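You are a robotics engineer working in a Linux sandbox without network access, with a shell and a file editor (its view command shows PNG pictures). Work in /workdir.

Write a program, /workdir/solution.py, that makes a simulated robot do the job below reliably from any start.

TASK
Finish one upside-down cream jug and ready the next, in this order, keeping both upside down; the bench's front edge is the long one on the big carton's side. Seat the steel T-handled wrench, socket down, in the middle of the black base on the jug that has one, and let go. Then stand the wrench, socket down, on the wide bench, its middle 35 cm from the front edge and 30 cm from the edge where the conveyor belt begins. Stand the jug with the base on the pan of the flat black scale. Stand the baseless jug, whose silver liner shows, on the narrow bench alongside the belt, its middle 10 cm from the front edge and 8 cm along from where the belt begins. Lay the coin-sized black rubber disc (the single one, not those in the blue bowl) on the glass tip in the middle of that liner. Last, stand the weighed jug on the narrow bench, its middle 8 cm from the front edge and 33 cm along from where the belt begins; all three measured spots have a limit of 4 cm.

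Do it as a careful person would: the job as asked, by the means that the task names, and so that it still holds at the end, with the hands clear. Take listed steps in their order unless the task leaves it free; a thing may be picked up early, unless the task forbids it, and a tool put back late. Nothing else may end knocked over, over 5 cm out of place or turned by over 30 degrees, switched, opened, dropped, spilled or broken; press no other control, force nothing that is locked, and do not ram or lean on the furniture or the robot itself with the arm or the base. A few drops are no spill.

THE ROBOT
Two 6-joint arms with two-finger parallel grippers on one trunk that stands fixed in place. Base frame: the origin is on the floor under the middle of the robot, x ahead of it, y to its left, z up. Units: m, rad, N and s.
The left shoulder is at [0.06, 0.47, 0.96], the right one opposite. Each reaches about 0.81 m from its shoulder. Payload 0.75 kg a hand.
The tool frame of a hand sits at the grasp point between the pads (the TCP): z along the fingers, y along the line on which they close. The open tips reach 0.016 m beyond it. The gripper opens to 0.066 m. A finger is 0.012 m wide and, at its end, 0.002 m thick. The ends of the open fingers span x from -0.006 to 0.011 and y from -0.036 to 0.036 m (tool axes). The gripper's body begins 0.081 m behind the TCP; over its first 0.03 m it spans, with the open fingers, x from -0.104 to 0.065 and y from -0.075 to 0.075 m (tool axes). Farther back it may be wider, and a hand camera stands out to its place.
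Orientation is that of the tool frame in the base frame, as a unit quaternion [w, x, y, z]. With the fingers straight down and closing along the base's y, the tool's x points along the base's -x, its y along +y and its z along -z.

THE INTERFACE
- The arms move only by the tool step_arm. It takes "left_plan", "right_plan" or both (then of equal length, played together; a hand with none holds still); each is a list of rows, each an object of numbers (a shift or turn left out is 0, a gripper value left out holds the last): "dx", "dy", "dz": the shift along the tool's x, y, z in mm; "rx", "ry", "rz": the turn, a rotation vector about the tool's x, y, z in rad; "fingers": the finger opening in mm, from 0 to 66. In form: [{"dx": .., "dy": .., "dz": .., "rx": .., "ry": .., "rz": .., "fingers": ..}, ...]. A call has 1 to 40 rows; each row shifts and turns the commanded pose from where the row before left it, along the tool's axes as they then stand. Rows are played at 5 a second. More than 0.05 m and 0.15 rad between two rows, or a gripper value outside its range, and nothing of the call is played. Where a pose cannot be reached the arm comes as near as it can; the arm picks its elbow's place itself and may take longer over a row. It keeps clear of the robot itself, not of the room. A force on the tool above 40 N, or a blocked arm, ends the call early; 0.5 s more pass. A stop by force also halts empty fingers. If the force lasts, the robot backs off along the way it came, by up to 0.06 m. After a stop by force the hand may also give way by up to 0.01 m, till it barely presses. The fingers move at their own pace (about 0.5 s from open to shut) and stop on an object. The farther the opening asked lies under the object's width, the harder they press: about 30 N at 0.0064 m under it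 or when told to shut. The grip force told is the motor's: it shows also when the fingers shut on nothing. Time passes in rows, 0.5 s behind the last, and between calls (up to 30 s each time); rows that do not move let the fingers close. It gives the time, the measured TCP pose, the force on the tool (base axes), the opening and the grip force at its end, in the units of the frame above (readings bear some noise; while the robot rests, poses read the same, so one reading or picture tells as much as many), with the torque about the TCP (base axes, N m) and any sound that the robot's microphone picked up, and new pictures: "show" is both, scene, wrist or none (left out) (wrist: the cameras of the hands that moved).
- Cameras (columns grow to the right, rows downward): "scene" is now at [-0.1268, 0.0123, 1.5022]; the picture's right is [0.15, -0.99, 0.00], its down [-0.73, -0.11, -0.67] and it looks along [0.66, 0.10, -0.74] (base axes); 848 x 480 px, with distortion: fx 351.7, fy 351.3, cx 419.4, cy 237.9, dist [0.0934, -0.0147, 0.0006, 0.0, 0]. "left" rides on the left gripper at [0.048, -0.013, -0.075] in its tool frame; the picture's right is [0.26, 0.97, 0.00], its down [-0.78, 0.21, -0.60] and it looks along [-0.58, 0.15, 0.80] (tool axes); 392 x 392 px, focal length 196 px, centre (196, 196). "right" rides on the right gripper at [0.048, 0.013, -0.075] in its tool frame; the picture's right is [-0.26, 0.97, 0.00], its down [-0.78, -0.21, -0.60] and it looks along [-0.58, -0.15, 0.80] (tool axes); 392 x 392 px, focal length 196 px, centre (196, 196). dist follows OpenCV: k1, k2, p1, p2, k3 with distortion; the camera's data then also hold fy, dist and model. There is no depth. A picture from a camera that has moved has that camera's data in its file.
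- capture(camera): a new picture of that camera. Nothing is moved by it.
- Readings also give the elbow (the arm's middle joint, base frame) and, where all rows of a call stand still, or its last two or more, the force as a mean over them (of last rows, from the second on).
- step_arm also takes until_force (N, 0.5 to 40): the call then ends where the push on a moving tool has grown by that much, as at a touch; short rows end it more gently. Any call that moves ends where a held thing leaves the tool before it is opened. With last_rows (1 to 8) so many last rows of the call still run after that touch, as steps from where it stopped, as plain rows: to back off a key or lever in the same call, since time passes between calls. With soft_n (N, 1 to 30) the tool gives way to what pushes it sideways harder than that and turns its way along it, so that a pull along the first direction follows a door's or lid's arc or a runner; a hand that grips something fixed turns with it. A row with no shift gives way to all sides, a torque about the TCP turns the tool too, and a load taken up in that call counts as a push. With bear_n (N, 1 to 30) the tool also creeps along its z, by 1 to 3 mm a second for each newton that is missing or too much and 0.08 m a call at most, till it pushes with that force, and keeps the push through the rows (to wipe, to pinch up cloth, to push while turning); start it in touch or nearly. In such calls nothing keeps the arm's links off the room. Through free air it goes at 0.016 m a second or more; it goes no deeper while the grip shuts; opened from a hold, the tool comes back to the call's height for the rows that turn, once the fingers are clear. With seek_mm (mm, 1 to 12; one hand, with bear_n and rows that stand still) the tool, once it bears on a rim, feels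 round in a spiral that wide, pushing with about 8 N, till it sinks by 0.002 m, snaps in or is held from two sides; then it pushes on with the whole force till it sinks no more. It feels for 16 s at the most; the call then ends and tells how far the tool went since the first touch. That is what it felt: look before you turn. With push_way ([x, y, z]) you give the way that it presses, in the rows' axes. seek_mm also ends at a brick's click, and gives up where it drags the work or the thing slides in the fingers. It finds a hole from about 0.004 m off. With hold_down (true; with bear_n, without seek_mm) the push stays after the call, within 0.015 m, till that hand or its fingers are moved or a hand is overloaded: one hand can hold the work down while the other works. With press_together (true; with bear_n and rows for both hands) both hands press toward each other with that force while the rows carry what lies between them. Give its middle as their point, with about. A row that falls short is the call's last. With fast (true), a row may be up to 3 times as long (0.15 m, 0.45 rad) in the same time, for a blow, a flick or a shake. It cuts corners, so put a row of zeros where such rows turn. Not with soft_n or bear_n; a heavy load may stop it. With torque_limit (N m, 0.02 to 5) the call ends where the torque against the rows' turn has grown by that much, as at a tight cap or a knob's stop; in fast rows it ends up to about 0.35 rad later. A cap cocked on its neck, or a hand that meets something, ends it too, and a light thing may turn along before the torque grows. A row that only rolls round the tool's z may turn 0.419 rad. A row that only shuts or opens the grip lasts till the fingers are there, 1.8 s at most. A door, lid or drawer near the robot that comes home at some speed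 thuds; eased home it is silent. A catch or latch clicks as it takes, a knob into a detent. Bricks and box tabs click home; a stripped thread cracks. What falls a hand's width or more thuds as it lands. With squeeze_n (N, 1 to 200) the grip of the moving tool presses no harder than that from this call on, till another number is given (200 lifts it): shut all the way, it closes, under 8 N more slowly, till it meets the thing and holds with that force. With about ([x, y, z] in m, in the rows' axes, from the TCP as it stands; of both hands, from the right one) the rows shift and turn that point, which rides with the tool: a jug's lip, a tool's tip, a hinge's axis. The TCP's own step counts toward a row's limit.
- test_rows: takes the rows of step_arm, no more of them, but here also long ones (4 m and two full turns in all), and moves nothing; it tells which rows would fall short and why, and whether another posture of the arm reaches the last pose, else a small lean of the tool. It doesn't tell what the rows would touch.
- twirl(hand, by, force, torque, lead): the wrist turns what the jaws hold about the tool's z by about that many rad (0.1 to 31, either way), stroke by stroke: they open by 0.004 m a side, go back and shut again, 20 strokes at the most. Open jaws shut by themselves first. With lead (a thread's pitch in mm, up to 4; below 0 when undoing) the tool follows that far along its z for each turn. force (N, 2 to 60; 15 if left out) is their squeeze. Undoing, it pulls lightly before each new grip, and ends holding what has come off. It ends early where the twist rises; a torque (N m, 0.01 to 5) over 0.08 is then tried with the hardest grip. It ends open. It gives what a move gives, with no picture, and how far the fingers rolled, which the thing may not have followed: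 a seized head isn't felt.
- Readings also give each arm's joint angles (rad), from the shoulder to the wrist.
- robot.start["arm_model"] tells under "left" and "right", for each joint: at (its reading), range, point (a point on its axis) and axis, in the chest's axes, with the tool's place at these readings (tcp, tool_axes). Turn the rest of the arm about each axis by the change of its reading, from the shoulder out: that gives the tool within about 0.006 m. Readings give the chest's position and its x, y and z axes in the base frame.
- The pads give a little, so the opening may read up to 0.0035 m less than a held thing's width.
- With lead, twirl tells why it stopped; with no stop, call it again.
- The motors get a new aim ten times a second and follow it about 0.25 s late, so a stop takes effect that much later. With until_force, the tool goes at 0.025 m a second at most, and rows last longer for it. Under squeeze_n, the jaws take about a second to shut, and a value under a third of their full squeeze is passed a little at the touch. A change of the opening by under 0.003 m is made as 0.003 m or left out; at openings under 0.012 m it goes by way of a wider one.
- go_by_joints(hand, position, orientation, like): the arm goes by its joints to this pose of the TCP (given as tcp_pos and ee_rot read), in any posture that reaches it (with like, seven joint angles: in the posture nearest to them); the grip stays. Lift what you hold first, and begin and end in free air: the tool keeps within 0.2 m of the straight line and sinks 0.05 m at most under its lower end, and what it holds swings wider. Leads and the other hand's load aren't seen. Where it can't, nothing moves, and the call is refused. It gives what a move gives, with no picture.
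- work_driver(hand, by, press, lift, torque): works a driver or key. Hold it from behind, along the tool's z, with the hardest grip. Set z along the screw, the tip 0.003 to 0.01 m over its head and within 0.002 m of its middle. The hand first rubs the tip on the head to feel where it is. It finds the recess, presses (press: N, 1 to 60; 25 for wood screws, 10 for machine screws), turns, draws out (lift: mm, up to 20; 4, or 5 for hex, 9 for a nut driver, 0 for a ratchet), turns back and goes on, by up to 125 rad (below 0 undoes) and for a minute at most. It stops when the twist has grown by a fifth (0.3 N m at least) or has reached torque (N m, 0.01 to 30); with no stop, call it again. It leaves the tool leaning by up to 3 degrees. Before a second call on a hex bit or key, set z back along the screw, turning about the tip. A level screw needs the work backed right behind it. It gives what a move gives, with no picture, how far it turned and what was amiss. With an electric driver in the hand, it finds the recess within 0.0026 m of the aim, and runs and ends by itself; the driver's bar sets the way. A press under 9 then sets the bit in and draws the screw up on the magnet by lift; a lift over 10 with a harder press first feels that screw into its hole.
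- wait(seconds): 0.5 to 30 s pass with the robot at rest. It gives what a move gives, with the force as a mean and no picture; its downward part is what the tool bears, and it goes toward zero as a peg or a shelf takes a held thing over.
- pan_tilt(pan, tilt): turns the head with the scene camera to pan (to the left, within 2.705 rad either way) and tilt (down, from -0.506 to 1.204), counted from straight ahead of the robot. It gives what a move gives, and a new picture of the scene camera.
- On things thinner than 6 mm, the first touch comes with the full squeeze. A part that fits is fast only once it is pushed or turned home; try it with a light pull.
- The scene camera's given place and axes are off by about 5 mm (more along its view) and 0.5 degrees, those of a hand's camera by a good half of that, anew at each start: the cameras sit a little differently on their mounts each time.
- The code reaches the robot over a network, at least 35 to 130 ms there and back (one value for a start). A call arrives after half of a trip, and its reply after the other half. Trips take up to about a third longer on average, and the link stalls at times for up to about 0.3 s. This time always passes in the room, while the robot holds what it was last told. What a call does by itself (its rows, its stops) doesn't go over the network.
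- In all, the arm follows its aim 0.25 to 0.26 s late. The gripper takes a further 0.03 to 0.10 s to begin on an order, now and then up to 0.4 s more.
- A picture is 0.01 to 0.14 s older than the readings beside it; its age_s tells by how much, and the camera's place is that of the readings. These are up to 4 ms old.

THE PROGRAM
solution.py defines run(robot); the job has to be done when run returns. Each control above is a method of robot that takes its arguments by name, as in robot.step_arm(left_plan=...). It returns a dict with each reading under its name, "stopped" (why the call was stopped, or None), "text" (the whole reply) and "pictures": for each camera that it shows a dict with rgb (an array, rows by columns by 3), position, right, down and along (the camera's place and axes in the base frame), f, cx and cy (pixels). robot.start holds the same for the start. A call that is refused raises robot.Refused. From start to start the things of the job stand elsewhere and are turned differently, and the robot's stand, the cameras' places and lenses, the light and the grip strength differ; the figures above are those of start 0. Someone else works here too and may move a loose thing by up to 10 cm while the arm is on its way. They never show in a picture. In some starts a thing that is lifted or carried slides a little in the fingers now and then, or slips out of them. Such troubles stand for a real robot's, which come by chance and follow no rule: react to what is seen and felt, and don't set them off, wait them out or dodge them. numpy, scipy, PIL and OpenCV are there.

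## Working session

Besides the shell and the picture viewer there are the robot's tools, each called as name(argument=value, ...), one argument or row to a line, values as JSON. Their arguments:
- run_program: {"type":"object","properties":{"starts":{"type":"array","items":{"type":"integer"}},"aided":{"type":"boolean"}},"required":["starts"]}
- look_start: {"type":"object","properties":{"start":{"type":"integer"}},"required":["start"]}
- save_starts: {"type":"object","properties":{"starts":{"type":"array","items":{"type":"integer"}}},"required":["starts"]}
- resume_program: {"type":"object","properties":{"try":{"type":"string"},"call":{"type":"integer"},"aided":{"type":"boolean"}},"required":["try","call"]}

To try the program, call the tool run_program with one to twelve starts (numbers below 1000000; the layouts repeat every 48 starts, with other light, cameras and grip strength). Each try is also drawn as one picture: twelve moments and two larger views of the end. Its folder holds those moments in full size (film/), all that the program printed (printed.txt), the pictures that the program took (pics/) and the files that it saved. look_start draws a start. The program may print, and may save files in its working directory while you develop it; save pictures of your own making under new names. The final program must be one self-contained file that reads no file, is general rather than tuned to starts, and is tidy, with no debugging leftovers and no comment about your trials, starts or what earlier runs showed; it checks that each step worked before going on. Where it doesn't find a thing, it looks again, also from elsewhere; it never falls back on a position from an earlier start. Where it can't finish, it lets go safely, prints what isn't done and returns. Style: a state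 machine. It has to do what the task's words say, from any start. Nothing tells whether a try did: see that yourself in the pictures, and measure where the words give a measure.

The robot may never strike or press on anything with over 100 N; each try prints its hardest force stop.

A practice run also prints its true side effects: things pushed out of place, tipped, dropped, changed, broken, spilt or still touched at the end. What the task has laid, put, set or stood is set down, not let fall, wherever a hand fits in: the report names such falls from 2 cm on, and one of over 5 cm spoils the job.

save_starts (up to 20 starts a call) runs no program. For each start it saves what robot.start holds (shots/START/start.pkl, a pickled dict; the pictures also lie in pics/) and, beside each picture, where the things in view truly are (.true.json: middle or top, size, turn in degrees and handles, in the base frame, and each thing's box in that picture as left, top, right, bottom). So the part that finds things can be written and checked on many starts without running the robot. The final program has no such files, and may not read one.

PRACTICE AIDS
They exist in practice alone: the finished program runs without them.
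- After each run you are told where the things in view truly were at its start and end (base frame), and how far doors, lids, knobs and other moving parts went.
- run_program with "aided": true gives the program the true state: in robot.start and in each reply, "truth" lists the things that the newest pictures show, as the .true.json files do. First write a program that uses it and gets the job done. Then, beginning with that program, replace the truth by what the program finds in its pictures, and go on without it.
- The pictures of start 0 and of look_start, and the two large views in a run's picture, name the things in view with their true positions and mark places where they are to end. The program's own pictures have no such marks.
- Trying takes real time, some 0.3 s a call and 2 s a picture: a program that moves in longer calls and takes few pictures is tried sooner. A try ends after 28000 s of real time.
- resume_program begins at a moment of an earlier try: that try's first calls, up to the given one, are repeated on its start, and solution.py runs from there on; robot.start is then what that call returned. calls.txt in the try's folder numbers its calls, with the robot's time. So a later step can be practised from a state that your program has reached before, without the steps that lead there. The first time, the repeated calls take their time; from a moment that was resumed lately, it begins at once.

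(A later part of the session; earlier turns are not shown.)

```bash
cd /workdir && cat src/p3*.py src/p4*.py
```

```text
# ---------------------------------------------------------------- the arms

SIDE = {"left": 1, "right": -1}
UPPER_ARM, UPPER_BEND, FOREARM, HAND = 0.30585, 0.196, 0.3, 0.1997
LIMITS = np.array([[-3.054, 3.054], [-1.815, 1.221], [0.035, 3.106], [-3.054, 3.054], [-1.832, 2.199], [-3.054, 3.054]])
WIDE_OPEN = 0.066
HIGH = 1.1                     # of the TCP, for travelling over the things


def rot_y(angle):
    c, s = np.cos(angle), np.sin(angle)
    return np.array([[c, 0, s], [0, 1, 0], [-s, 0, c]])


def rot_z(angle):
    c, s = np.cos(angle), np.sin(angle)
    return np.array([[c, -s, 0], [s, c, 0], [0, 0, 1]])


class Chain:
    """The kinematics of one arm."""

    def __init__(self, hand):
        self.shoulder = np.array([0.06, 0.47 * SIDE[hand], 0.96])
        self.mirror = np.where([1, 0, 0, 1, 0, 1], -SIDE[hand], 1.0)

    def links(self, q):
        """The elbow, the wrist and the tool's pose."""
        swivel, shoulder, elbow, roll, bend, spin = q * self.mirror
        elbow_at = self.shoulder + UPPER_ARM * (rot_z(swivel) @ rot_y(shoulder + UPPER_BEND))[:, 2]
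        forearm = rot_z(swivel) @ rot_y(shoulder + elbow)
        wrist_at = elbow_at + FOREARM * forearm[:, 2]
        R = forearm @ rot_z(roll) @ rot_y(bend) @ rot_z(spin)
        return elbow_at, wrist_at, Pose(wrist_at + HAND * R[:, 2], R)

    def forward(self, q):
        return self.links(q)[2]

    def stretch(self, q):
        return length(self.links(q)[1] - self.shoulder)

    def inverse(self, pose, near=None):
        """Joint angles with the elbow up, or None beyond reach; near picks the wrist's posture."""
        wrist = pose.p - HAND * pose.R[:, 2] - self.shoulder
        d = length(wrist)
        if not 0.12 < d < UPPER_ARM + FOREARM - 0.002:
            return None
        swivel, slope = bearing(wrist), np.arctan2(length(wrist[:2]), wrist[2])
        shoulder = slope - np.arccos((UPPER_ARM ** 2 + d * d - FOREARM ** 2) / (2 * UPPER_ARM * d)) - UPPER_BEND
        pitch = slope + np.arccos((FOREARM ** 2 + d * d - UPPER_ARM ** 2) / (2 * FOREARM * d))
        M = (rot_z(swivel) @ rot_y(pitch)).T @ pose.R
        roll, bend, spin = bearing(M[:, 2]), np.arccos(np.clip(M[2, 2], -1, 1)), np.arctan2(M[2, 1], -M[2, 0])
        ways = np.array([[swivel, shoulder, pitch - shoulder, roll, bend, spin],
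                         [swivel, shoulder, pitch - shoulder, wrap(roll + np.pi), -bend, wrap(spin + np.pi)]]) * self.mirror
        if near is None:
            return min(ways, key=lambda q: abs(q[3]))
        ways[:, 3::2] = near[3::2] + wrap(ways[:, 3::2] - near[3::2])
        return min(ways, key=lambda q: np.abs(q - near).sum())


def margin(q):
    return -1.0 if q is None else min((q - LIMITS[:, 0]).min(), (LIMITS[:, 1] - q).min())


def eased(duration):
    t = np.linspace(0, 1, int(duration * 7.5) + 3)[1:]
    return t * t * (3 - 2 * t)


class Link:
    """The robot and its latest readings."""

    def __init__(self, robot):
        self.robot = robot
        self.now = dict(robot.start)

    def call(self, name, **arguments):
        try:
            reply = getattr(self.robot, name)(**arguments)
        except self.robot.Refused as refusal:
            raise Refusal(f"{name} was refused: {refusal}") from refusal
        self.now.update(reply)
        return reply


class Arm(Chain):
    """Moves one arm so that the tool, not only its command, follows a path.

    Each joint trails its command by a dead band of friction. The band's middle is learnt from the
    readings, and the command leads the joint by half the band. The tool's true axes differ from the
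    read ones by a skew, which is learnt from how upright things look to the hand's camera."""

    BODY = np.vstack([grid([-0.028, 0.028], np.linspace(-0.075, 0.075, 7), [-0.081, -0.112]),
                      grid([-0.104, -0.065], [-0.022, 0.022], [-0.095, -0.125]),
                      grid([0.062], [-0.026, 0.026], [-0.065, -0.095]),
                      grid([-0.03, 0.03], [-0.025, 0.025], [-0.15, -0.2])])

    def __init__(self, link, hand):
        super().__init__(hand)
        self.link, self.hand = link, hand
        self.aim = self.read_pose()
        self.sag = np.zeros(6)
        self.skew = np.eye(3)
        self.mount = None
        self.offset = np.zeros(3)  # where this hand finds things, less where the head finds them
        self.load = None           # what it holds

    def read(self, name):
        return self.link.now[f"{self.hand}_{name}"]

    def read_pose(self):
        w, x, y, z = self.read("ee_rot")
        return Pose(np.array(self.read("tcp_pos"), float), Rotation.from_quat([x, y, z, w]).as_matrix())

    def joints(self):
        return np.delete(np.array(self.read("joint angles"), float), 2)

    def width(self):
        return self.read("gripper_width")

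    def holds(self):
        return bool(self.load) and self.width() > 0.4 * self.load.width

    def tool(self, q=None):
        pose = self.read_pose() if q is None else self.forward(q)
        return Pose(pose.p, pose.R @ self.skew)

    def solve(self, tool, near=None):
        return self.inverse(Pose(tool.p, tool.R @ self.skew.T), near)

    def strain(self, tool):
        """How awkward a pose is: near a joint's limit, at full stretch or with a straight wrist."""
        q = self.solve(tool)
        if margin(q) < 0.06:
            return np.inf
        stretch = self.stretch(q)
        return (4 * max(0.3 - margin(q), 0) + 30 * max(stretch - 0.52, 0) + 200 * max(stretch - 0.58, 0)
                + 4 * max(0.35 - abs(q[4]), 0) * (0.5 + abs(q[3])) + 40 * max(0.2 - abs(q[4]), 0)
                + 0.3 * q[3] ** 2 + 0.05 * q[5] ** 2)

    def level(self, thing):
        """Corrects the skew by a thing that is known to be upright, and gives that thing's corrected pose."""
        tool = self.tool()
        skew = turn_of(self.read_pose().R.T @ turn(-thing.tilt()) @ tool.R)
        self.skew = turn(skew * min(1.0, 0.12 / max(length(skew), 1e-6)))
        return self.tool() @ tool.inverse() @ thing

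    def body(self, q):
        """Points on the hand and the forearm."""
        elbow, wrist, _ = self.links(q)
        forearm = np.linspace(elbow, wrist, 7) - 0.035 * UP
        return np.vstack([self.tool(q).put(self.BODY), forearm])

    def friction(self, q):
        """Middle and half width of each joint's dead band."""
        _, wrist, tool = self.links(q)
        reach = length(((tool.p + wrist) / 2 - self.shoulder)[:2])
        middle = self.sag + np.array([0, -0.0067 + 0.0295 * reach, 0, 0, 0, 0])
        if self.load and self.load.name != "disc":
            middle += length((tool.p - self.shoulder)[:2]) * np.array([0, 0.03, 0.006, 0, 0, 0])
        return middle, np.array([0.002, 0.002 + 0.039 * reach, 0.0055, 0.0025, 0.004, 0.003])

    def lag(self):
        q = self.joints()
        commanded = self.inverse(self.aim, q)
        return self.friction(q)[0] if commanded is None else np.clip(q - commanded, -0.08, 0.08)

    def call(self, name, **arguments):
        reply = self.link.call(name, **arguments)
        if reply["stopped"]:
            self.aim = self.read_pose()
            kind = Overload if "force" in reply["stopped"] else Trouble
            raise kind(f"the {self.hand} arm was stopped: {reply['stopped']}")
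        return reply

    def send(self, poses, fingers=None, rest=0, **options):
        rows = []
        for pose in poses:
            step = self.aim.inverse() @ pose
            spin = turn_of(step.R)
            parts = int(max(length(step.p) / 0.045, length(spin) / 0.14)) + 1
            for k in range(parts):
                shift = turn(spin * k / parts).T @ step.p * 1000 / parts
                rows.append(dict(zip(("dx", "dy", "dz", "rx", "ry", "rz"), np.r_[shift, spin / parts].tolist())))
            self.aim = pose
        rows += [{"dx": 0.0} for _ in range(rest)]
        if fingers is not None:
            rows[0]["fingers"] = float(fingers * 1000)
        for first in range(0, len(rows), 40):
            reply = self.call("step_arm", **{self.hand + "_plan": rows[first:first + 40]}, **options)
            if "out of reach" in reply["text"]:
                self.aim = self.read_pose()
                self.by_joints(self.joints())
                raise Trouble(f"the {self.hand} arm fell short")
        return reply

    def by_joints(self, q):
        q = q - self.friction(q)[0]
        pose = self.forward(q)
        self.call("go_by_joints", hand=self.hand, position=pose.p.tolist(), like=np.insert(q, 2, 0.0).tolist(),
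                  orientation=np.roll(Rotation.from_matrix(pose.R).as_quat(), 1).tolist())
        self.aim = pose

    def relax(self):
        """Puts the command in the middle of the dead bands, so that the arm stays put when the fingers move."""
        q = self.joints()
        self.send([self.forward(q - self.friction(q)[0])])

    def follow(self, path, **options):
        """Plays a path and resumes it after a stop near full stretch, where friction passes for a push."""
        for _ in range(3):
            try:
                return self.play(path, **options)
            except Overload:
                q = self.joints()
                if self.stretch(q) < 0.52 or (self.load and not self.holds()):
                    raise
                path = path[np.argmin(length(np.array(path) - q)):]
                path = self.swung(q, path[0], 0.08) + path[1:]
        return self.play(path, **options)

    def play(self, path, **options):
        """Plays a list of joint angles, one a row."""
        before, lag = self.joints(), self.lag()
        q, way, poses = before, np.zeros(6), []
        for goal in path:
            moving = np.abs(goal - q) > 0.0015
            way, q = np.where(moving, np.sign(goal - q), way), np.where(moving, goal, q)
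            middle, half = self.friction(goal)
            lag = np.where(way == 0, lag, middle - way * half)
            poses.append(self.forward(goal - lag))
        reply = self.send(poses, **options)
        lag, (middle, half) = self.lag(), self.friction(path[-1])
        slid = (self.joints() - before) * way > 0.004
        self.sag += 0.7 * (np.where(slid, lag + way * half, np.clip(middle, lag - half, lag + half)) - middle)
        return reply

    def swing(self, path, **options):
        """Follows a path in free air. Rows cannot take the wrist through its straight posture; the joints can."""
        for bent, part in groupby(range(len(path)), lambda k: abs(path[k][4]) > 0.17):
            part = list(part)
            if not bent:
                with suppress(Refusal):
                    self.by_joints(path[min(part[-1] + 1, len(path) - 1)])
                    continue
            self.follow([path[k] for k in part], **options)

    def straight(self, q, tools, speed):
        """Joint angles from q along straight lines through the tool poses, or None."""
        poses = [self.tool(q), *tools]
        legs = [(a, b.p - a.p, turn_of(a.R.T @ b.R)) for a, b in zip(poses, poses[1:])]
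        ends = np.cumsum([max(length(shift), length(spin) / 5, 1e-4) / speed for _, shift, spin in legs])
        path = []
        for s in np.interp(eased(ends[-1]) * ends[-1], np.r_[0, ends], np.arange(len(legs) + 1)):
            k = min(int(s), len(legs) - 1)
            start, shift, spin = legs[k]
            before, q = q, self.solve(Pose(start.p + shift * (s - k), start.R @ turn(spin * (s - k))), q)
            if margin(q) < 0.01 or np.abs(q - before).max() > 0.5:
                return None
            path.append(q)
        return path

    def swung(self, q, goal, speed):
        """Joint angles from q to the goal's, each joint going evenly."""
        duration = np.max(np.abs(goal - q) * [0.5, 0.5, 0.4, 0.2, 0.25, 0.2]) / speed
        return [q + (goal - q) * s for s in eased(duration)]

    def move(self, *tools, speed=0.12, **options):
        path = self.straight(self.joints(), tools, speed)
        if path is None:
            raise Trouble(f"the {self.hand} arm cannot reach {np.round(tools[-1].p, 2)}")
        return self.follow(path, **options)

    def hoist(self, height):
        """Raises the tool; near full stretch by the shoulder alone, which spares the elbow."""
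        q, tool = self.joints(), self.tool()
        if self.stretch(q) < 0.53:
            self.move(tool.shifted(height * UP), speed=0.05)
        else:
            self.follow(self.swung(q, q - np.eye(6)[1] * height / length((tool.p - self.shoulder)[:2]), 0.04))

    def settle(self, tool, within):
        for _ in range(4):
            miss = self.tool().inverse() @ tool
            if length(miss.p) < within and length(turn_of(miss.R)) < 10 * within:
                break
            self.move(tool, speed=0.04)

    def touch_down(self, press, most):
        """Sinks in small steps till the tool stays behind its command by press more than it did in the air."""
        start, least = self.aim.p[2], np.inf
        self.move(self.tool().shifted(-0.003 * UP), speed=0.02)
        while start - self.aim.p[2] < most + press + 0.03:
            behind = self.read_pose().p[2] - self.aim.p[2]
            least = min(least, behind)
            if behind - least > press or self.read("wrist_force")[2] > 18:
                return True
            self.send([self.aim.shifted(-0.003 * UP)])
        return False

    def grip(self, opening, force=200):
        self.send([], fingers=opening, rest=6, squeeze_n=force)
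        return self.width()

    def picture(self):
        return self.send([], rest=1, show="wrist")["pictures"].get(self.hand) or \
            self.link.call("capture", camera=self.hand)["pictures"][self.hand]

    def look(self):
        picture, tool = self.picture(), self.tool()
        return View(picture, tool @ self.mount).without((Fingers(self.width()), tool))


# ---------------------------------------------------------------- ways of holding the things

class Hold(NamedTuple):
    tool: Pose       # in the thing's frame
    opening: float   # of the fingers on the way in and out
    widths: tuple    # least and most that they may read when shut on it
    cost: float
    force: float = 200.0


class Load(NamedTuple):
    name: str
    shape: Shape
    hold: Hold
    pose: Pose       # in the tool's frame
    origin: Pose     # where it was taken
    width: float     # of the fingers on it
    sag: np.ndarray  # of the arm without it


def backed(tool, distance):
    return tool.shifted(-distance * tool.R[:, 2])


def pinch(point, yaw, lean, x=0.004):
    """Fingers down with their tips at the point: the tips' middle, or the place x on them."""
    tool = fingers_down(point, yaw, lean)
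    return tool.shifted(-tool.R @ [x, 0.0, 0.016])


def wrench_holds():
    """On the rod: from above at its middle, or from the side next to the socket."""
    for yaw in (0.0, np.pi):
        for lean in (0.25, 0.35, 0.5):
            tool = fingers_down(Wrench.ROD_HEIGHT * UP, yaw, lean)
            yield Hold(tool.shifted(-tool.R @ [0.002, 0.0, -0.005]), 0.03, (0.004, 0.012), 2 * abs(lean - 0.35))
        for side, slant, lean in grid([1, -1], np.linspace(-0.45, 0.45, 7), [1.0, 1.1, 1.2, 1.3]):
            rod, z = heading(yaw), fingers_down(np.zeros(3), yaw + side * np.pi / 2 + slant, lean).R[:, 2]
            y = unit(np.cross(rod, z))
            tool = Pose(0.055 * rod + Wrench.ROD_HEIGHT * UP + 0.003 * z, np.column_stack([np.cross(y, z), y, z]))
            yield Hold(tool, 0.04, (0.004, 0.012), 2 + 2 * abs(slant) + 6 * abs(1.2 - lean))


def rim_holds(radius, depth, azimuths, opening, widths):
    """Across a ring or a wall, the fingers leaning along it."""
    for azimuth, side, lean in grid(azimuths, [1, -1], [0.0, 0.15, 0.3, 0.45, 0.6]):
        tool = pinch(radius * heading(azimuth) + depth * UP, azimuth + side * np.pi / 2, lean)
        yield Hold(tool, opening, widths, 10 * (lean - 0.1) ** 2)


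def disc_holds():
    """Lightly across its rim, for the rubber gives, with the tips' lower corners beside its middle."""
    for yaw, lean in grid(np.arange(24) * np.pi / 12, [0.1, 0.2, 0.3, 0.45, 0.6]):
        yield Hold(pinch(np.zeros(3), yaw, lean, 0.008), 0.042, (0.019, 0.031), 12 * (lean - 0.22) ** 2, 5.0)


HOLDS = {
    "wrench": list(wrench_holds()),
    "based": list(rim_holds(0.048, BasedJug.SEAT + 0.003, [np.pi / 4 + k * np.pi / 2 + d for k in range(4)
                                                             for d in (-0.3, 0.0, 0.3)], 0.044, (0.017, 0.027))),
    "baseless": list(rim_holds(0.074, Jug.top - 0.03, np.arange(1, 16) * np.pi / 8, 0.036, (0.0012, 0.008))),
    "disc": list(disc_holds()),
}
```

```bash
cd /workdir && cat src/p5*.py
```

```text
# ---------------------------------------------------------------- looking and handling

SHAPES = {"based": BasedJug(), "baseless": BaselessJug(), "stack": Stack(), "wrench": Wrench(), "disc": Disc(),
          "scale": Scale()}
JUG_OF = {"wrench": "based", "disc": "baseless"}
BENCH_HEIGHT = 0.72
GAZES = [(0.0, 0.8), (0.25, 0.7), (-0.25, 0.9)]
LOOKOUTS = [("right", 0.22, -0.3), ("right", 0.2, -0.12), ("right", 0.2, -0.48), ("left", 0.25, 0.1), ("left", 0.3, 0.32)]
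# For the left hand: x, y, z, yaw and lean of poses that put the fingers before various backgrounds.
BACKDROPS = [(0.38, 0.3, 1.16, -0.5, 0.2), (0.38, 0.5, 1.2, 0.0, 1.05), (0.28, 0.52, 1.15, 0.0, 0.1),
             (0.4, 0.35, 1.16, 0.5, 0.2), (0.38, 0.5, 1.2, -0.4, 0.9), (0.42, 0.25, 1.16, -1.0, 0.4)]
HEAD_SPREAD = [0.02, 0.02, 0.015, 0.005, 0.005, 0.1]
HAND_SPREAD = [0.02, 0.02, 0.015, 0.04, 0.04, 0.06]
CLOSE_SPREAD = [0.006, 0.006, 0.004, 0.012, 0.012, 0.01]


class Cell:
    """The robot at the bench: where the things are, and how they are found, taken and set down.

    Poses are kept as the head's camera finds them; each arm adds its own offset."""

    def __init__(self, robot):
        self.link = Link(robot)
        self.arms = {hand: Arm(self.link, hand) for hand in SIDE}
        self.bench = None
        self.things = {}           # the poses of those that no hand holds
        self.askew = {}            # the poses, in its frame, of those that lie on a jug but not in its seat
        self.false_leads = []      # names and poses of things that a hand did not find there
        self.tried_holds = []

    def holder(self, name):
        return next((arm for arm in self.arms.values() if arm.load and arm.load.name == name), None)

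    def pan(self):
        return self.things["scale"] @ upright(Scale.middle + Scale.top * UP)

    # ---- the head's camera

    def head_views(self):
        """Pictures from one gaze after another, each brought in line with the bench."""
        for pan, tilt in GAZES:
            view = View(self.link.call("pan_tilt", pan=pan, tilt=tilt)["pictures"]["scene"])
            near = self.bench or upright((0.33, 0.0, BENCH_HEIGHT))
            extent = (0.03, 0.03, 0.0) if self.bench else (0.2, 0.32, 0.0)
            seen = find(view, Bench(), near, extent, [0.02, 0.02, 0.0005, 0.002, 0.002, 0.05])
            if seen:
                self.bench = self.bench or upright(seen.pose.p, seen.pose.yaw())
                view.pose = self.bench @ upright(seen.pose.p, seen.pose.yaw()).inverse() @ view.pose
                yield view

    def unblocked(self, view, name, pose, offset=0.0):
        """The view less the things that may hide the named one at the pose, and less its lookalikes."""
        def distance(key, at):
            return length(at.put(SHAPES[key].top * UP) - view.pose.p)

        others = [(key, at.shifted(offset)) for key, at in self.things.items() if key != name]
        hiding = [(SHAPES[key], at) for key, at in others
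                  if at.p[2] + SHAPES[key].top > pose.p[2] + 0.05 and distance(key, at) < distance(name, pose)]
        leads = [at.shifted(offset) for key, at in self.false_leads if key == name]
        lookalikes = [(SHAPES[name], at) for at in leads if sum(length(at.p - other.p) < 0.02 for other in leads) > 1]
        return view.without(*hiding, *lookalikes)

    def spot_in(self, view, name, near, extent, swing):
        """The pose of a thing in the head's picture, slid along the line of sight to the height of near."""
        shape, view = SHAPES[name], self.unblocked(view, name, near)
        seen = find(view, shape, near, (*extent, 0), HEAD_SPREAD, swing, 5 if extent[0] > 0.1 else 2)
        if not seen or seen.share < 0.55:
            return None
        middle, eye = seen.pose.put(shape.top / 2 * UP), view.pose.p
        middle = eye + (middle - eye) * (near.p[2] + shape.top / 2 - eye[2]) / (middle[2] - eye[2])
        if any(SHAPES[key].gap(at.local(middle)) < -0.025 for key, at in self.things.items() if key != name):
            return None
        return upright(middle - shape.top / 2 * UP, seen.pose.yaw())

    def spot(self, view, name):
        """Looks where the thing was left, and then all over the bench."""
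        places = [(self.things[name], (0.03, 0.03), 0.2)] if name in self.things else []
        if name == "wrench" and "based" in self.things:
            places.append((self.things["based"].shifted(BasedJug.SEAT * UP), (0.02, 0.02), np.pi))
        if name == "based" and "scale" in self.things:
            places.append((self.pan(), (0.04, 0.04), np.pi))
        places.append((self.bench @ upright((0.24, 0.0, 0.0)), (0.24, 0.48 if name == "disc" else 0.56), np.pi))
        for place in places:
            pose = self.spot_in(view, name, *place)
            if pose:
                self.things[name] = pose
                return True
        return False

    def survey(self, *needed):
        """Finds the tall things and the needed ones anew; what the head misses, the hands look for."""
        self.park()
        missing = [name for name in SHAPES if (name in needed or SHAPES[name].top > 0.05)
                   and not self.holder(name) and name not in self.askew]
        for view in self.head_views():
            missing = [name for name in missing if not self.spot(view, name)]
            if not set(missing) & set(needed):
                break
        if not self.bench:
            raise Trouble("the bench is not in sight")
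        for name in set(missing) & set(needed):
            self.hunt(name)
        for name, pose in self.askew.items():
            self.things[name] = self.things[JUG_OF[name]] @ pose

    # ---- the hands' cameras

    def calibrate(self, arm):
        """Measures the camera's mount against the fingers, which show best in a blend of several pictures."""
        pictures, sightings, side = [arm.picture()], [], SIDE[arm.hand]
        stated = arm.read_pose().inverse() @ camera_of(pictures[0])
        for x, y, z, yaw, lean in BACKDROPS:
            self.travel(arm, fingers_down((x, y * side, z), yaw * side, lean))
            newest = arm.picture()
            sightings += [find_fingers([newest, *others], stated, arm.width())
                          for count in range(3) for others in combinations(pictures, count)]
            pictures.append(newest)
            best = max(sightings, key=Sighting.merit)
            if best.share > 0.9:
                break
        if best.share < 0.7:
            raise Trouble(f"the {arm.hand} camera does not show the fingers")
        arm.mount = best.pose.inverse() @ stated

    def vantage(self, arm, tool, point, distance):
        """A pose like the tool's from which the point shows above the fingers."""
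        toward, options = unit(np.cross(tool.R[:, 2], (point - arm.shoulder) * [1, 1, 0])), []
        for lean, share in grid([0.0, 0.15, 0.3, 0.45], [1.0, 0.85, 0.7]):
            R = turn(lean * toward) @ tool.R
            pose = Pose(point - R @ (arm.mount.p + share * distance * np.array([-0.17, 0.0, 1.0])), R)
            cost = arm.strain(pose) + 4 * lean + 8 * (1 - share)
            if cost < 12 and self.room(arm, arm.solve(pose)) > 0.015:
                options.append((-cost, pose))
        return leading(options, 1)[0] if options else backed(tool, 0.09)

    def hunt(self, name):
        """Looks for a thing from above, from one place after another."""
        for hand, *place in LOOKOUTS:
            arm = self.arms[hand]
            near = (self.bench @ upright((*place, 0.0))).shifted(arm.offset)
            self.park(but=arm)
            self.travel(arm, self.vantage(arm, fingers_down(near.p, -0.3 * SIDE[hand], 0.15), near.p, 0.46))
            view = self.unblocked(arm.look(), name, near, arm.offset)
            seen = find(view, SHAPES[name], near, (0.15, 0.15, 0), HAND_SPREAD, np.pi, 5)
            if seen and seen.share > 0.55:
                pose = seen.pose if name == "disc" else arm.level(seen.pose)
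                self.things[name] = upright((*(pose.p - arm.offset)[:2], BENCH_HEIGHT), pose.yaw())
                return
        self.false_leads.clear()
        raise Trouble(f"the {name} is not to be found")

    def measure(self, arm, name, extent, view=None):
        """The pose of a thing as this hand finds it, up to extent from where it is thought to be.

        From afar, it also levels the hand. What lies askew on a jug is measured by that jug."""
        if name in self.askew:
            pose = self.measure(arm, JUG_OF[name], extent, view) @ self.askew[name]
            self.things[name] = pose.shifted(-arm.offset)
            return pose
        shape, near, far = SHAPES[name], self.things[name].shifted(arm.offset), extent > 0.02
        view = self.unblocked(view or arm.look(), name, near, arm.offset)
        if arm.load:
            view = view.without((arm.load.shape, arm.tool() @ arm.load.pose))
        spread = np.array(HAND_SPREAD if far else CLOSE_SPREAD)
        if not isinstance(shape, Jug):
            spread[3:] = np.maximum(spread[3:], [0.04, 0.04, 0.05])
        seen = find(view, shape, near, (extent, extent, min(extent, 0.01)), spread, 0.12 * far, 3 if far else 2)
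        if not seen:
            self.false_leads += [(name, self.things[name])] * (far and name == "disc")
            raise Trouble(f"the {name} is not where it was")
        if far and name != "disc":
            pose = arm.level(seen.pose)
        else:
            pose = seen.pose.turned(-seen.pose.tilt(), seen.pose.put(shape.top * UP))
        arm.offset = pose.p - self.things[name].p
        self.things[name] = upright(self.things[name].p, pose.yaw())
        return pose

    def check_load(self, arm, view=None):
        """Makes sure that the hand still holds its load, and measures how that sits in the fingers."""
        if not arm.holds():
            raise Trouble(f"the {arm.load.name} has slipped from the fingers")
        shape = arm.load.shape
        seen = find_held(view or arm.look(), shape, arm.tool(), arm.tool() @ arm.load.pose)
        if seen.share > max(0.55, shape.least_share) and seen.count >= 15:
            arm.load = arm.load._replace(pose=arm.tool().inverse() @ seen.pose)

    # ---- getting about

    def clearance(self, points, but=None):
        rooms = [SHAPES[name].room(pose.local(points)).min() for name, pose in self.things.items() if name != but]
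        return min([*rooms, points[:, 2].min() - BENCH_HEIGHT + 0.01])

    def room(self, arm, q):
        """The least distance of the arm, its fingers and its load from the things and the bench."""
        tool = arm.tool(q)
        points = [arm.body(q), tool.put(grid([0.004], [-0.04, 0.0, 0.04], [0.016, -0.03]))]
        if arm.load:
            points.append((tool @ arm.load.pose).put(arm.load.shape.skin()))
        return self.clearance(np.vstack(points) - arm.offset)

    def raised(self, arm, q, height, least):
        """Joint angles with the tool lifted to a height, and drawn in by least or as far as the reach needs."""
        tool = arm.tool(q)
        inward = unit((arm.shoulder - tool.p) * [1, 1, 0])
        for d in np.arange(least, 0.26, 0.02) if height > tool.p[2] else ():
            high = arm.solve(tool.shifted((height - tool.p[2]) * UP + d * inward), q)
            if margin(high) > 0.06 and arm.stretch(high) < (max(0.54, arm.stretch(q) - 0.005) if arm.load else 0.57):
                return high
        return q

    def travel(self, arm, goal, then=None):
        """Goes to a pose in free air, over the things if they are in the way, in a posture that suits the next."""
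        start, end, routes = arm.joints(), arm.solve(goal, arm.solve(then or goal)), []
        if margin(end) < 0.01:
            raise Trouble(f"the {arm.hand} arm cannot reach {np.round(goal.p, 2)}")
        low = max(arm.tool().p[2], goal.p[2]) + 0.03
        heights = [(0, 0), (0, low), (low, low), (0, HIGH), (HIGH, 0), (HIGH, HIGH), (HIGH + 0.08, HIGH + 0.08)]
        for (out, home), inward in product(heights, (0.0, 0.06, 0.12)):
            stops = [start, self.raised(arm, start, out, inward), self.raised(arm, end, home, inward), end]
            path = [start] + [q for a, b in zip(stops, stops[1:]) if a is not b
                              for q in arm.swung(a, b, 0.16 if arm.load else 0.25)]
            rooms, places = np.array([self.room(arm, q) for q in path]), np.array([arm.tool(q).p for q in path])
            from_ends = [rooms[k] - 0.004 + 0.15 * length(places - places[k]) for k in (0, -1)]
            routes.append(((np.minimum(np.minimum(*from_ends), 0.035) - rooms).max(), len(routes), path[1:]))
            if routes[-1][0] <= 0:
                break
        lack, _, path = min(routes)
        if lack > 0.02:
            raise Trouble(f"the {arm.hand} arm has no free way")
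        arm.swing(path, fingers=WIDE_OPEN if not arm.load and rooms[0] > 0.01 else None)

    def park(self, but=None):
        for arm in self.arms.values():
            rest = fingers_down((0.28, 0.52 * SIDE[arm.hand], 1.15), 0.0, 0.1)
            if arm.load:
                rest = Pose(rest.p, turn(wrap(-bearing(-arm.tool().R[:, 0])) * UP) @ arm.tool().R)
            if arm is not but and length(arm.tool().p - rest.p) > 0.04:
                self.travel(arm, rest)

    # ---- taking and setting down

    def choose(self, name, goals):
        """The arm, hold and goal that suit best, or None. The goals come as (pose, cost)."""
        pose, options = self.things[name], []
        for arm in self.arms.values():
            tried = [hold.tool for *who, hold in self.tried_holds if who == [arm, name]]
            for hold in HOLDS[name]:
                tool = pose.shifted(arm.offset) @ hold.tool
                cost = hold.cost + arm.strain(tool)
                if cost < 14:
                    cost += 0.3 * arm.strain(backed(tool, 0.07)) + 0.3 * arm.strain(tool.shifted(0.04 * UP))
                if cost < 14:
                    cost += sum(length(turn_of(other.R.T @ hold.tool.R)) < 0.3 for other in tried)
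                    options.append((cost + self.crowding(arm, tool, name), arm, hold))
        best, choice = 28.0, None
        for cost, arm, hold in sorted(options, key=lambda option: option[0]):
            for goal, extra in goals:
                if cost + extra < best:
                    total = cost + extra + self.placing_cost(arm, goal.shifted(arm.offset) @ hold.tool, name, best - cost - extra)
                    if total < best:
                        best, choice = total, (arm, hold, goal)
        return choice

    def placing_cost(self, arm, tool, name, enough=np.inf):
        cost = arm.strain(tool) + 0.3 * arm.strain(tool.shifted(0.04 * UP))
        return cost + 0.3 * arm.strain(backed(tool, 0.06)) + self.crowding(arm, tool, name) if cost < enough else cost

    def crowding(self, arm, tool, name):
        room = self.clearance(arm.body(arm.solve(tool)) - arm.offset, name)
        return np.inf if room < 0.006 else 100 * max(0.035 - room, 0)

    def take(self, arm, name, hold):
        shape, pose = SHAPES[name], self.things[name].shifted(arm.offset)
        self.tried_holds.append((arm, name, hold))
        self.park(but=arm)
        distance = 0.27 if isinstance(shape, Jug) else 0.22
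        self.travel(arm, self.vantage(arm, pose @ hold.tool, pose.put(shape.top * UP), distance))
        pose = self.measure(arm, name, 0.04)
        self.travel(arm, backed(pose @ hold.tool, 0.06), then=pose @ hold.tool)
        pose = self.measure(arm, name, 0.012)
        arm.move(backed(pose @ hold.tool, 0.04), fingers=hold.opening)
        if name == "disc":
            pose = self.straddle_disc(arm, hold)
        else:
            arm.settle(backed(pose @ hold.tool, 0.04), 0.003)
            arm.move(backed(pose @ hold.tool, 0.008), speed=0.05)
            arm.settle(pose @ hold.tool, 0.002)
            arm.relax()
        held = arm.tool().inverse() @ pose
        width = arm.grip(0.0, hold.force)
        if not hold.widths[0] <= width <= hold.widths[1]:
            raise Trouble(f"the fingers did not shut on the {name} as they should")
        held = held.shifted((hold.tool.inverse().p - held.p) * LEFT + (name == "disc") * 0.0012 * held.R[:, 2])
        arm.load = Load(name, shape.gripped(width, held.R[1]), hold, held, pose, width, arm.sag.copy())
        self.things.pop(name)
        self.askew.pop(name, None)

    def straddle_disc(self, arm, hold):
        """Stands the open fingers' tips beside the disc, on what it lies on; gives the disc's pose."""
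        pose = self.measure(arm, "disc", 0.008)
        for _ in range(4):
            arm.move((pose @ hold.tool).shifted(0.012 * UP), speed=0.04)
            arm.move((pose @ hold.tool).shifted(0.005 * UP), speed=0.03)
            arm.send([arm.aim.shifted(-0.007 * UP)])
            arm.relax()
            pose = self.measure(arm, "disc", 0.006)
            back, aside, _ = (pose @ hold.tool).local(arm.tool().p)
            if -0.003 < back < 0.002 and abs(aside) < 0.0025:
                break
        return pose

    def holding(self, arm, pose):
        """The tool's pose that puts the load at the given one."""
        return pose @ arm.load.pose.inverse()

    def lift(self, arm, height):
        origin = arm.load.origin
        arm.hoist(height)
        self.check_load(arm)
        if isinstance(arm.load.shape, Jug):
            arm.move(self.holding(arm, upright(origin.p + height * UP, origin.yaw())), speed=0.05)

    def carry(self, arm, goal):
        """Takes the load to its goal and sets it down: a jug low over the bench, the others over what is in the way."""
        goal = goal.shifted(arm.offset)
        if isinstance(arm.load.shape, Jug):
            self.glide(arm, goal, max(goal.p[2], arm.load.origin.p[2]) + 0.02)
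        else:
            self.travel(arm, self.holding(arm, goal.shifted(0.04 * UP)), then=self.holding(arm, goal))
        for height in (0.02, 0.012):
            self.check_load(arm)
            arm.move(self.holding(arm, goal.shifted(height * UP)), speed=0.04)
        self.set_down(arm, 0.04)

    def glide(self, arm, goal, height):
        """Carries the load upright and in a straight line, at the given level of its foot."""
        start = arm.tool() @ arm.load.pose
        yaw, by = start.yaw(), wrap(goal.yaw() - start.yaw())
        way = [upright((*(start.p + (goal.p - start.p) * s)[:2], height), yaw + by * s) for s in np.linspace(0, 1, 6)[1:]]
        arm.move(*[self.holding(arm, pose) for pose in way], speed=0.08)

    def set_down(self, arm, most):
        if not arm.touch_down(0.008 if isinstance(arm.load.shape, Jug) else 0.005, most):
            raise Trouble(f"nothing is under the {arm.load.name}")
        self.release(arm)

    def unload(self, arm):
        """Notes the load as standing on what is under it: its jug, the scale or the bench."""
        name, pose = arm.load.name, (arm.tool() @ arm.load.pose).shifted(-arm.offset)
        foot = np.r_[pose.p[:2], BENCH_HEIGHT]
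        if name in JUG_OF and length((foot - self.things[JUG_OF[name]].p)[:2]) < Jug.RIM:
            foot[2] += SHAPES[JUG_OF[name]].SEAT
        elif "scale" in self.things and SHAPES["scale"].room(self.things["scale"].local(foot)) < 0:
            foot[2] += Scale.top
        self.things[name] = upright(foot, pose.yaw())
        arm.load, arm.sag = None, arm.load.sag

    def release(self, arm):
        """Opens the fingers and draws them back the way they came."""
        tool, opening = arm.tool(), arm.load.hold.opening
        self.unload(arm)
        arm.relax()
        arm.grip(opening)
        arm.move(backed(tool, 0.02), speed=0.04)
        with suppress(Trouble):
            arm.move(backed(tool, 0.06))
```

```bash
cd /workdir && cat src/p6*.py
```

```text
# ---------------------------------------------------------------- the job

SPOTS = {"wrench": (0.35, 0.30), "baseless": (0.10, -0.08), "based": (0.08, -0.33)}
SPOT_LIMIT, HEAD_ERROR = 0.04, 0.008
SPARE_SPOTS = grid([0.07, 0.15, 0.23], np.linspace(-0.33, 0.15, 7))
SEAT_LIMITS = {"wrench": (0.004, 0.003, 0.09), "disc": (0.003, 0.005, 0.2)}    # aside, too high, leaning
MOST_TRIES = 12


class Job(Cell):
    """Each state looks whether its step is done. If so it names the next state, else it acts and looks again."""

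    STEPS = {
        "prepare": "getting ready",
        "seat_wrench": "seating the wrench in the base",
        "stand_wrench": "standing the wrench on the wide bench",
        "weigh_jug": "standing the jug with the base on the scale",
        "stand_baseless": "standing the baseless jug on the narrow bench",
        "lay_disc": "laying the disc on the glass tip",
        "stand_weighed": "standing the weighed jug on the narrow bench",
        "look_over": "making sure that all still stands",
    }

    def __init__(self, robot):
        super().__init__(robot)
        self.brought = {}          # for the things that were brought to a jug: the arm, and the seat in the jug's frame
        self.weighed = False

    def run(self):
        state, tries = "prepare", dict.fromkeys(self.STEPS, 0)
        while state in self.STEPS and tries[state] < MOST_TRIES:
            tries[state] += 1
            try:
                state = getattr(self, state)()
                if not tries.get(state):
                    self.tried_holds.clear()
            except Trouble as trouble:
                print(f"Trouble while {self.STEPS[state]}: {trouble}.")
                self.let_go()
        if state == "done":
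            print("The job is done.")
        else:
            self.let_go()
            print("Not done: " + "; ".join(list(self.STEPS.values())[list(self.STEPS).index(state):]) + ".")

    # ---- the states

    def prepare(self):
        for arm in self.arms.values():
            if not arm.mount:
                self.calibrate(arm)
                self.park(but=self.arms["right"] if arm.hand == "left" else None)
        return "seat_wrench"

    def seat_wrench(self):
        if self.is_seated("wrench"):
            return "stand_wrench"
        self.survey("based", "wrench")
        jug, wrench = self.things["based"], self.things["wrench"]
        seats = [jug @ upright(BasedJug.SEAT * UP, np.pi / 4 + k * np.pi / 2) for k in range(4)]
        goals = [(seat, 0.3 * abs(wrap(seat.yaw() - wrench.yaw())) + self.onward_strain(seat)) for seat in seats]
        arm, seat = self.fetch("wrench", goals, 0.03)
        self.persist(self.insert, arm, jug.inverse() @ seat)
        return "seat_wrench"

    def stand_wrench(self):
        self.survey("wrench")
        if self.stands_on("wrench", self.spot_of("wrench")):
            return "weigh_jug"
        self.move_to("wrench", self.spot_of("wrench"), 0.028)
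        return "stand_wrench"

    def weigh_jug(self):
        if not self.weighed:
            self.survey("based", "scale")
            self.weighed = self.stands_on("based", self.pan())
        if self.weighed:
            return "stand_baseless"
        self.move_to("based", self.pan(), 0.04, [self.spot_of("baseless").p])
        return "weigh_jug"

    def stand_baseless(self):
        self.survey("baseless")
        if self.stands_on("baseless", self.spot_of("baseless")):
            return "lay_disc"
        later = self.spot_of("based").p
        self.move_to("baseless", self.spot_of("baseless"), 0.022, [later, later + 0.07 * LEFT])
        return "stand_baseless"

    def lay_disc(self):
        if self.is_seated("disc"):
            return "stand_weighed"
        self.survey("baseless", "disc")
        jug = self.things["baseless"]
        goals = [(upright(jug.put(BaselessJug.SEAT * UP), yaw), 0.2 * abs(yaw)) for yaw in np.arange(-12, 12) * np.pi / 12]
        arm, seat = self.fetch("disc", goals, 0.03)
        self.persist(self.lay, arm, jug.inverse() @ seat)
        return "lay_disc"

    def stand_weighed(self):
        self.survey("based")
        if self.stands_on("based", self.spot_of("based")):
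            return "look_over"
        self.move_to("based", self.spot_of("based"), 0.02)
        return "stand_weighed"

    def look_over(self):
        self.survey(*SPOTS)
        for name, state in zip(SPOTS, ("stand_wrench", "stand_baseless", "stand_weighed")):
            if not self.stands_on(name, self.spot_of(name), slack=HEAD_ERROR):
                return state
        return "done"

    # ---- where things belong

    def spot_of(self, name):
        return self.bench @ upright((*SPOTS[name], 0.0))

    def middle_of(self, name, place):
        """The point of a thing that belongs over the place: on the pan, that is the jug's axis."""
        return SHAPES[name].middle if place.p[2] < BENCH_HEIGHT + 0.005 else np.zeros(3)

    def stands_on(self, name, place, slack=0.0):
        miss = self.things[name].put(self.middle_of(name, place)) - place.p
        return length(miss[:2]) < SPOT_LIMIT - HEAD_ERROR - length(SHAPES[name].middle) + slack and abs(miss[2]) < 0.05

    def goals(self, name, start, place, later=()):
        """The poses that put a thing on a place, with their costs in turning, crowding and blocking later places."""
        shape, goals = SHAPES[name], []
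        is_jug = isinstance(shape, Jug)
        for by in np.linspace(-1.8, 1.8, 19) if is_jug else np.arange(-12, 12) * np.pi / 12:
            goal = upright(place.p, start.yaw() + by) @ upright(-self.middle_of(name, place))
            way = [upright(start.p + (goal.p - start.p) * s, start.yaw() + by * s) for s in (0.25, 0.5, 0.75)] * is_jug
            room = min(self.clearance(pose.put(shape.skin()) + 0.045 * UP, name) for pose in [*way, goal])
            blocking = sum(max(0.13 - length((goal.put(0.13 * AHEAD) - point)[:2]), 0) for point in later)
            if room > 0.002:
                goals.append((goal, (0.6 if is_jug else 0.1) * abs(by) + 150 * max(0.025 - room, 0) + 20 * blocking))
        return goals

    def spare_goals(self, name, start):
        """The poses on free bench at which a thing may be left for a while, with their costs."""
        goals = []
        for inward, along in SPARE_SPOTS:
            place = self.bench @ upright((inward, along, 0.0))
            room = self.clearance(place.p + np.outer([0.2], UP), name)
            free = self.clearance(place.put(SHAPES[name].skin()) + 0.005 * UP, name) > 0.012
            if free and ("scale" in self.things or inward < 0.1) and length(place.p - start.p) > 0.05:
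                goals += [(goal, cost + 60 * max(0.12 - room, 0) + 4 * abs(along))
                          for goal, cost in self.goals(name, start, place)]
        return goals

    def onward_strain(self, seat):
        """How hard it would be for the left hand to take the wrench from this seat."""
        return min(6.0, *(self.arms["left"].strain(seat @ hold.tool) + hold.cost for hold in HOLDS["wrench"]))

    # ---- moving them

    def fetch(self, name, goals, height):
        """Takes and lifts a thing so that it can go to one of the goals; gives the arm and that goal."""
        choice = self.choose(name, goals)
        chosen = choice or self.choose(name, self.spare_goals(name, self.things[name]))
        if not chosen:
            raise Trouble(f"no hand can take the {name} where it has to go")
        arm, hold, goal = chosen
        self.take(arm, name, hold)
        self.brought.pop(name, None)
        self.lift(arm, height)
        if not choice:
            self.carry(arm, goal)
            raise Trouble(f"the {name} had to be set down elsewhere for a better hold")
        return arm, goal

    def move_to(self, name, place, height, later=()):
        self.persist(self.carry, *self.fetch(name, self.goals(name, self.things[name], place, later), height))

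    def persist(self, action, arm, target):
        """Tries an action with a load again while that is still held, after a new look at the things."""
        for _ in range(2):
            try:
                return action(arm, target)
            except Trouble as trouble:
                if not arm.holds():
                    raise
                print(f"Trouble with the {arm.load.name}: {trouble}.")
                arm.hoist(0.02)
                if action != self.carry:
                    self.survey(JUG_OF[arm.load.name])
        return action(arm, target)

    def compare(self, arm, seat, extent=0.004):
        """Measures the load and its jug in one picture; gives the seat's pose, and the load's in the seat's frame."""
        view = arm.look()
        self.check_load(arm, view)
        seat = self.measure(arm, JUG_OF[arm.load.name], extent, view) @ seat
        return seat, seat.inverse() @ arm.tool() @ arm.load.pose

    def steer(self, arm, seat, height, speed=0.04):
        """Moves the load to a height over its seat, which is given in the jug's frame."""
        jug = self.things[JUG_OF[arm.load.name]].shifted(arm.offset)
        arm.move(self.holding(arm, jug @ seat @ upright(height * UP)), speed=speed)

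    def hover(self, arm, seat, height):
        """Steers the load by the camera till it hangs true over its seat."""
        for _ in range(6):
            self.steer(arm, seat, height)
            _, miss = self.compare(arm, seat)
            if length(miss.p[:2]) < 0.0012 and abs(miss.p[2] - height) < 0.003 and length(turn_of(miss.R)) < 0.03:
                break

    def insert(self, arm, seat):
        """Steers the held wrench into the base and lets it go."""
        over = self.holding(arm, self.things["based"].shifted(arm.offset) @ seat @ upright(0.045 * UP))
        self.brought["wrench"] = (arm, seat)
        self.travel(arm, over.shifted(over.R @ [-0.012, 0.05 * SIDE[arm.hand], 0.0]), then=over)
        self.compare(arm, seat, 0.04)
        self.steer(arm, seat, 0.03, speed=0.06)
        for attempt in range(8):
            aim = seat @ upright(0.0008 * np.sqrt(attempt) * heading(2.4 * attempt))
            self.hover(arm, aim, BasedJug.LIP + 0.006)
            self.steer(arm, aim, 0.002, speed=0.015)
            _, miss = self.compare(arm, seat)
            if miss.p[2] + Wrench.OUTER * length(miss.tilt()) < BasedJug.LIP - 0.004:
                arm.touch_down(0.004, 0.012)
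                return self.release(arm)
            arm.hoist(0.01)
        raise Trouble("the wrench does not go into the base")

    def lay(self, arm, seat):
        """Steers the held disc onto the glass tip and lets it go."""
        jug = self.things["baseless"].shifted(arm.offset)
        tool = self.holding(arm, jug @ seat)
        self.brought["disc"] = (arm, seat)
        self.travel(arm, self.vantage(arm, tool, jug.put(Jug.top * UP), 0.25), then=tool)
        self.compare(arm, seat, 0.04)
        self.steer(arm, seat, 0.045, speed=0.08)
        self.compare(arm, seat, 0.012)
        self.steer(arm, seat, 0.025)
        for _ in range(4):
            self.hover(arm, seat, BaselessJug.LIP + 0.005)
            self.steer(arm, seat, BaselessJug.LIP, speed=0.015)
            self.steer(arm, seat, 0.001, speed=0.015)
            _, miss = self.compare(arm, seat)
            if length(miss.p[:2]) < 0.0016 and miss.p[2] < 0.004:
                break
        self.release(arm)

    def is_seated(self, name):
        """Whether a thing that was brought to its jug lies in the seat: looked at from close by, or else afresh."""
        if name not in self.brought:
            return False
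        (arm, seat), shape, under = self.brought[name], SHAPES[name], JUG_OF[name]
        for afresh in (False, True):
            if afresh:
                self.survey(under)
                point = self.things[under].shifted(arm.offset).put(seat.p)
                self.travel(arm, self.vantage(arm, fingers_down(point, bearing(point - arm.shoulder), 0.2), point, 0.2))
            try:
                view = arm.look()
                jug = self.measure(arm, under, 0.04 if afresh else 0.012, view)
            except Trouble:
                continue
            seen = find_resting(view, shape, jug @ seat)
            miss = (jug @ seat).inverse() @ seen.pose
            if seen.share > 0.6 and seen.count >= shape.least_count:
                self.askew.pop(name, None)
                self.things[name] = self.things[under] @ seat
                if np.all(np.array([length(miss.p[:2]), miss.p[2], length(miss.tilt())]) < SEAT_LIMITS[name]):
                    return True
                self.askew[name] = seat @ miss
                if afresh:
                    return False
        if name not in self.askew:
            self.brought.pop(name)
        return False

    def let_go(self):
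        """Sets down what a hand still holds, on free bench or else where it is, and frees the hands."""
        for arm in self.arms.values():
            for action in (self.put_aside, lambda arm: self.set_down(arm, 0.4)):
                if arm.holds():
                    with suppress(Trouble):
                        action(arm)
            with suppress(Trouble):
                if arm.load and not arm.holds():
                    self.unload(arm)
                if not arm.load and arm.tool().p[2] < HIGH:
                    arm.grip(max(arm.width(), 0.04))
                    arm.move(backed(arm.tool(), 0.05), speed=0.06)

    def put_aside(self, arm):
        name, origin = arm.load.name, arm.load.origin.shifted(-arm.offset)
        goals = self.spare_goals(name, (arm.tool() @ arm.load.pose).shifted(-arm.offset))
        if origin.p[2] < BENCH_HEIGHT + 0.05:
            goals.append((upright(origin.p, origin.yaw()), -5.0))
        costs = [(-cost - self.placing_cost(arm, self.holding(arm, goal.shifted(arm.offset)), name), goal) for goal, cost in goals]
        for goal in leading(costs, 1):
            self.carry(arm, goal)


def run(robot):
    Job(robot).run()
```

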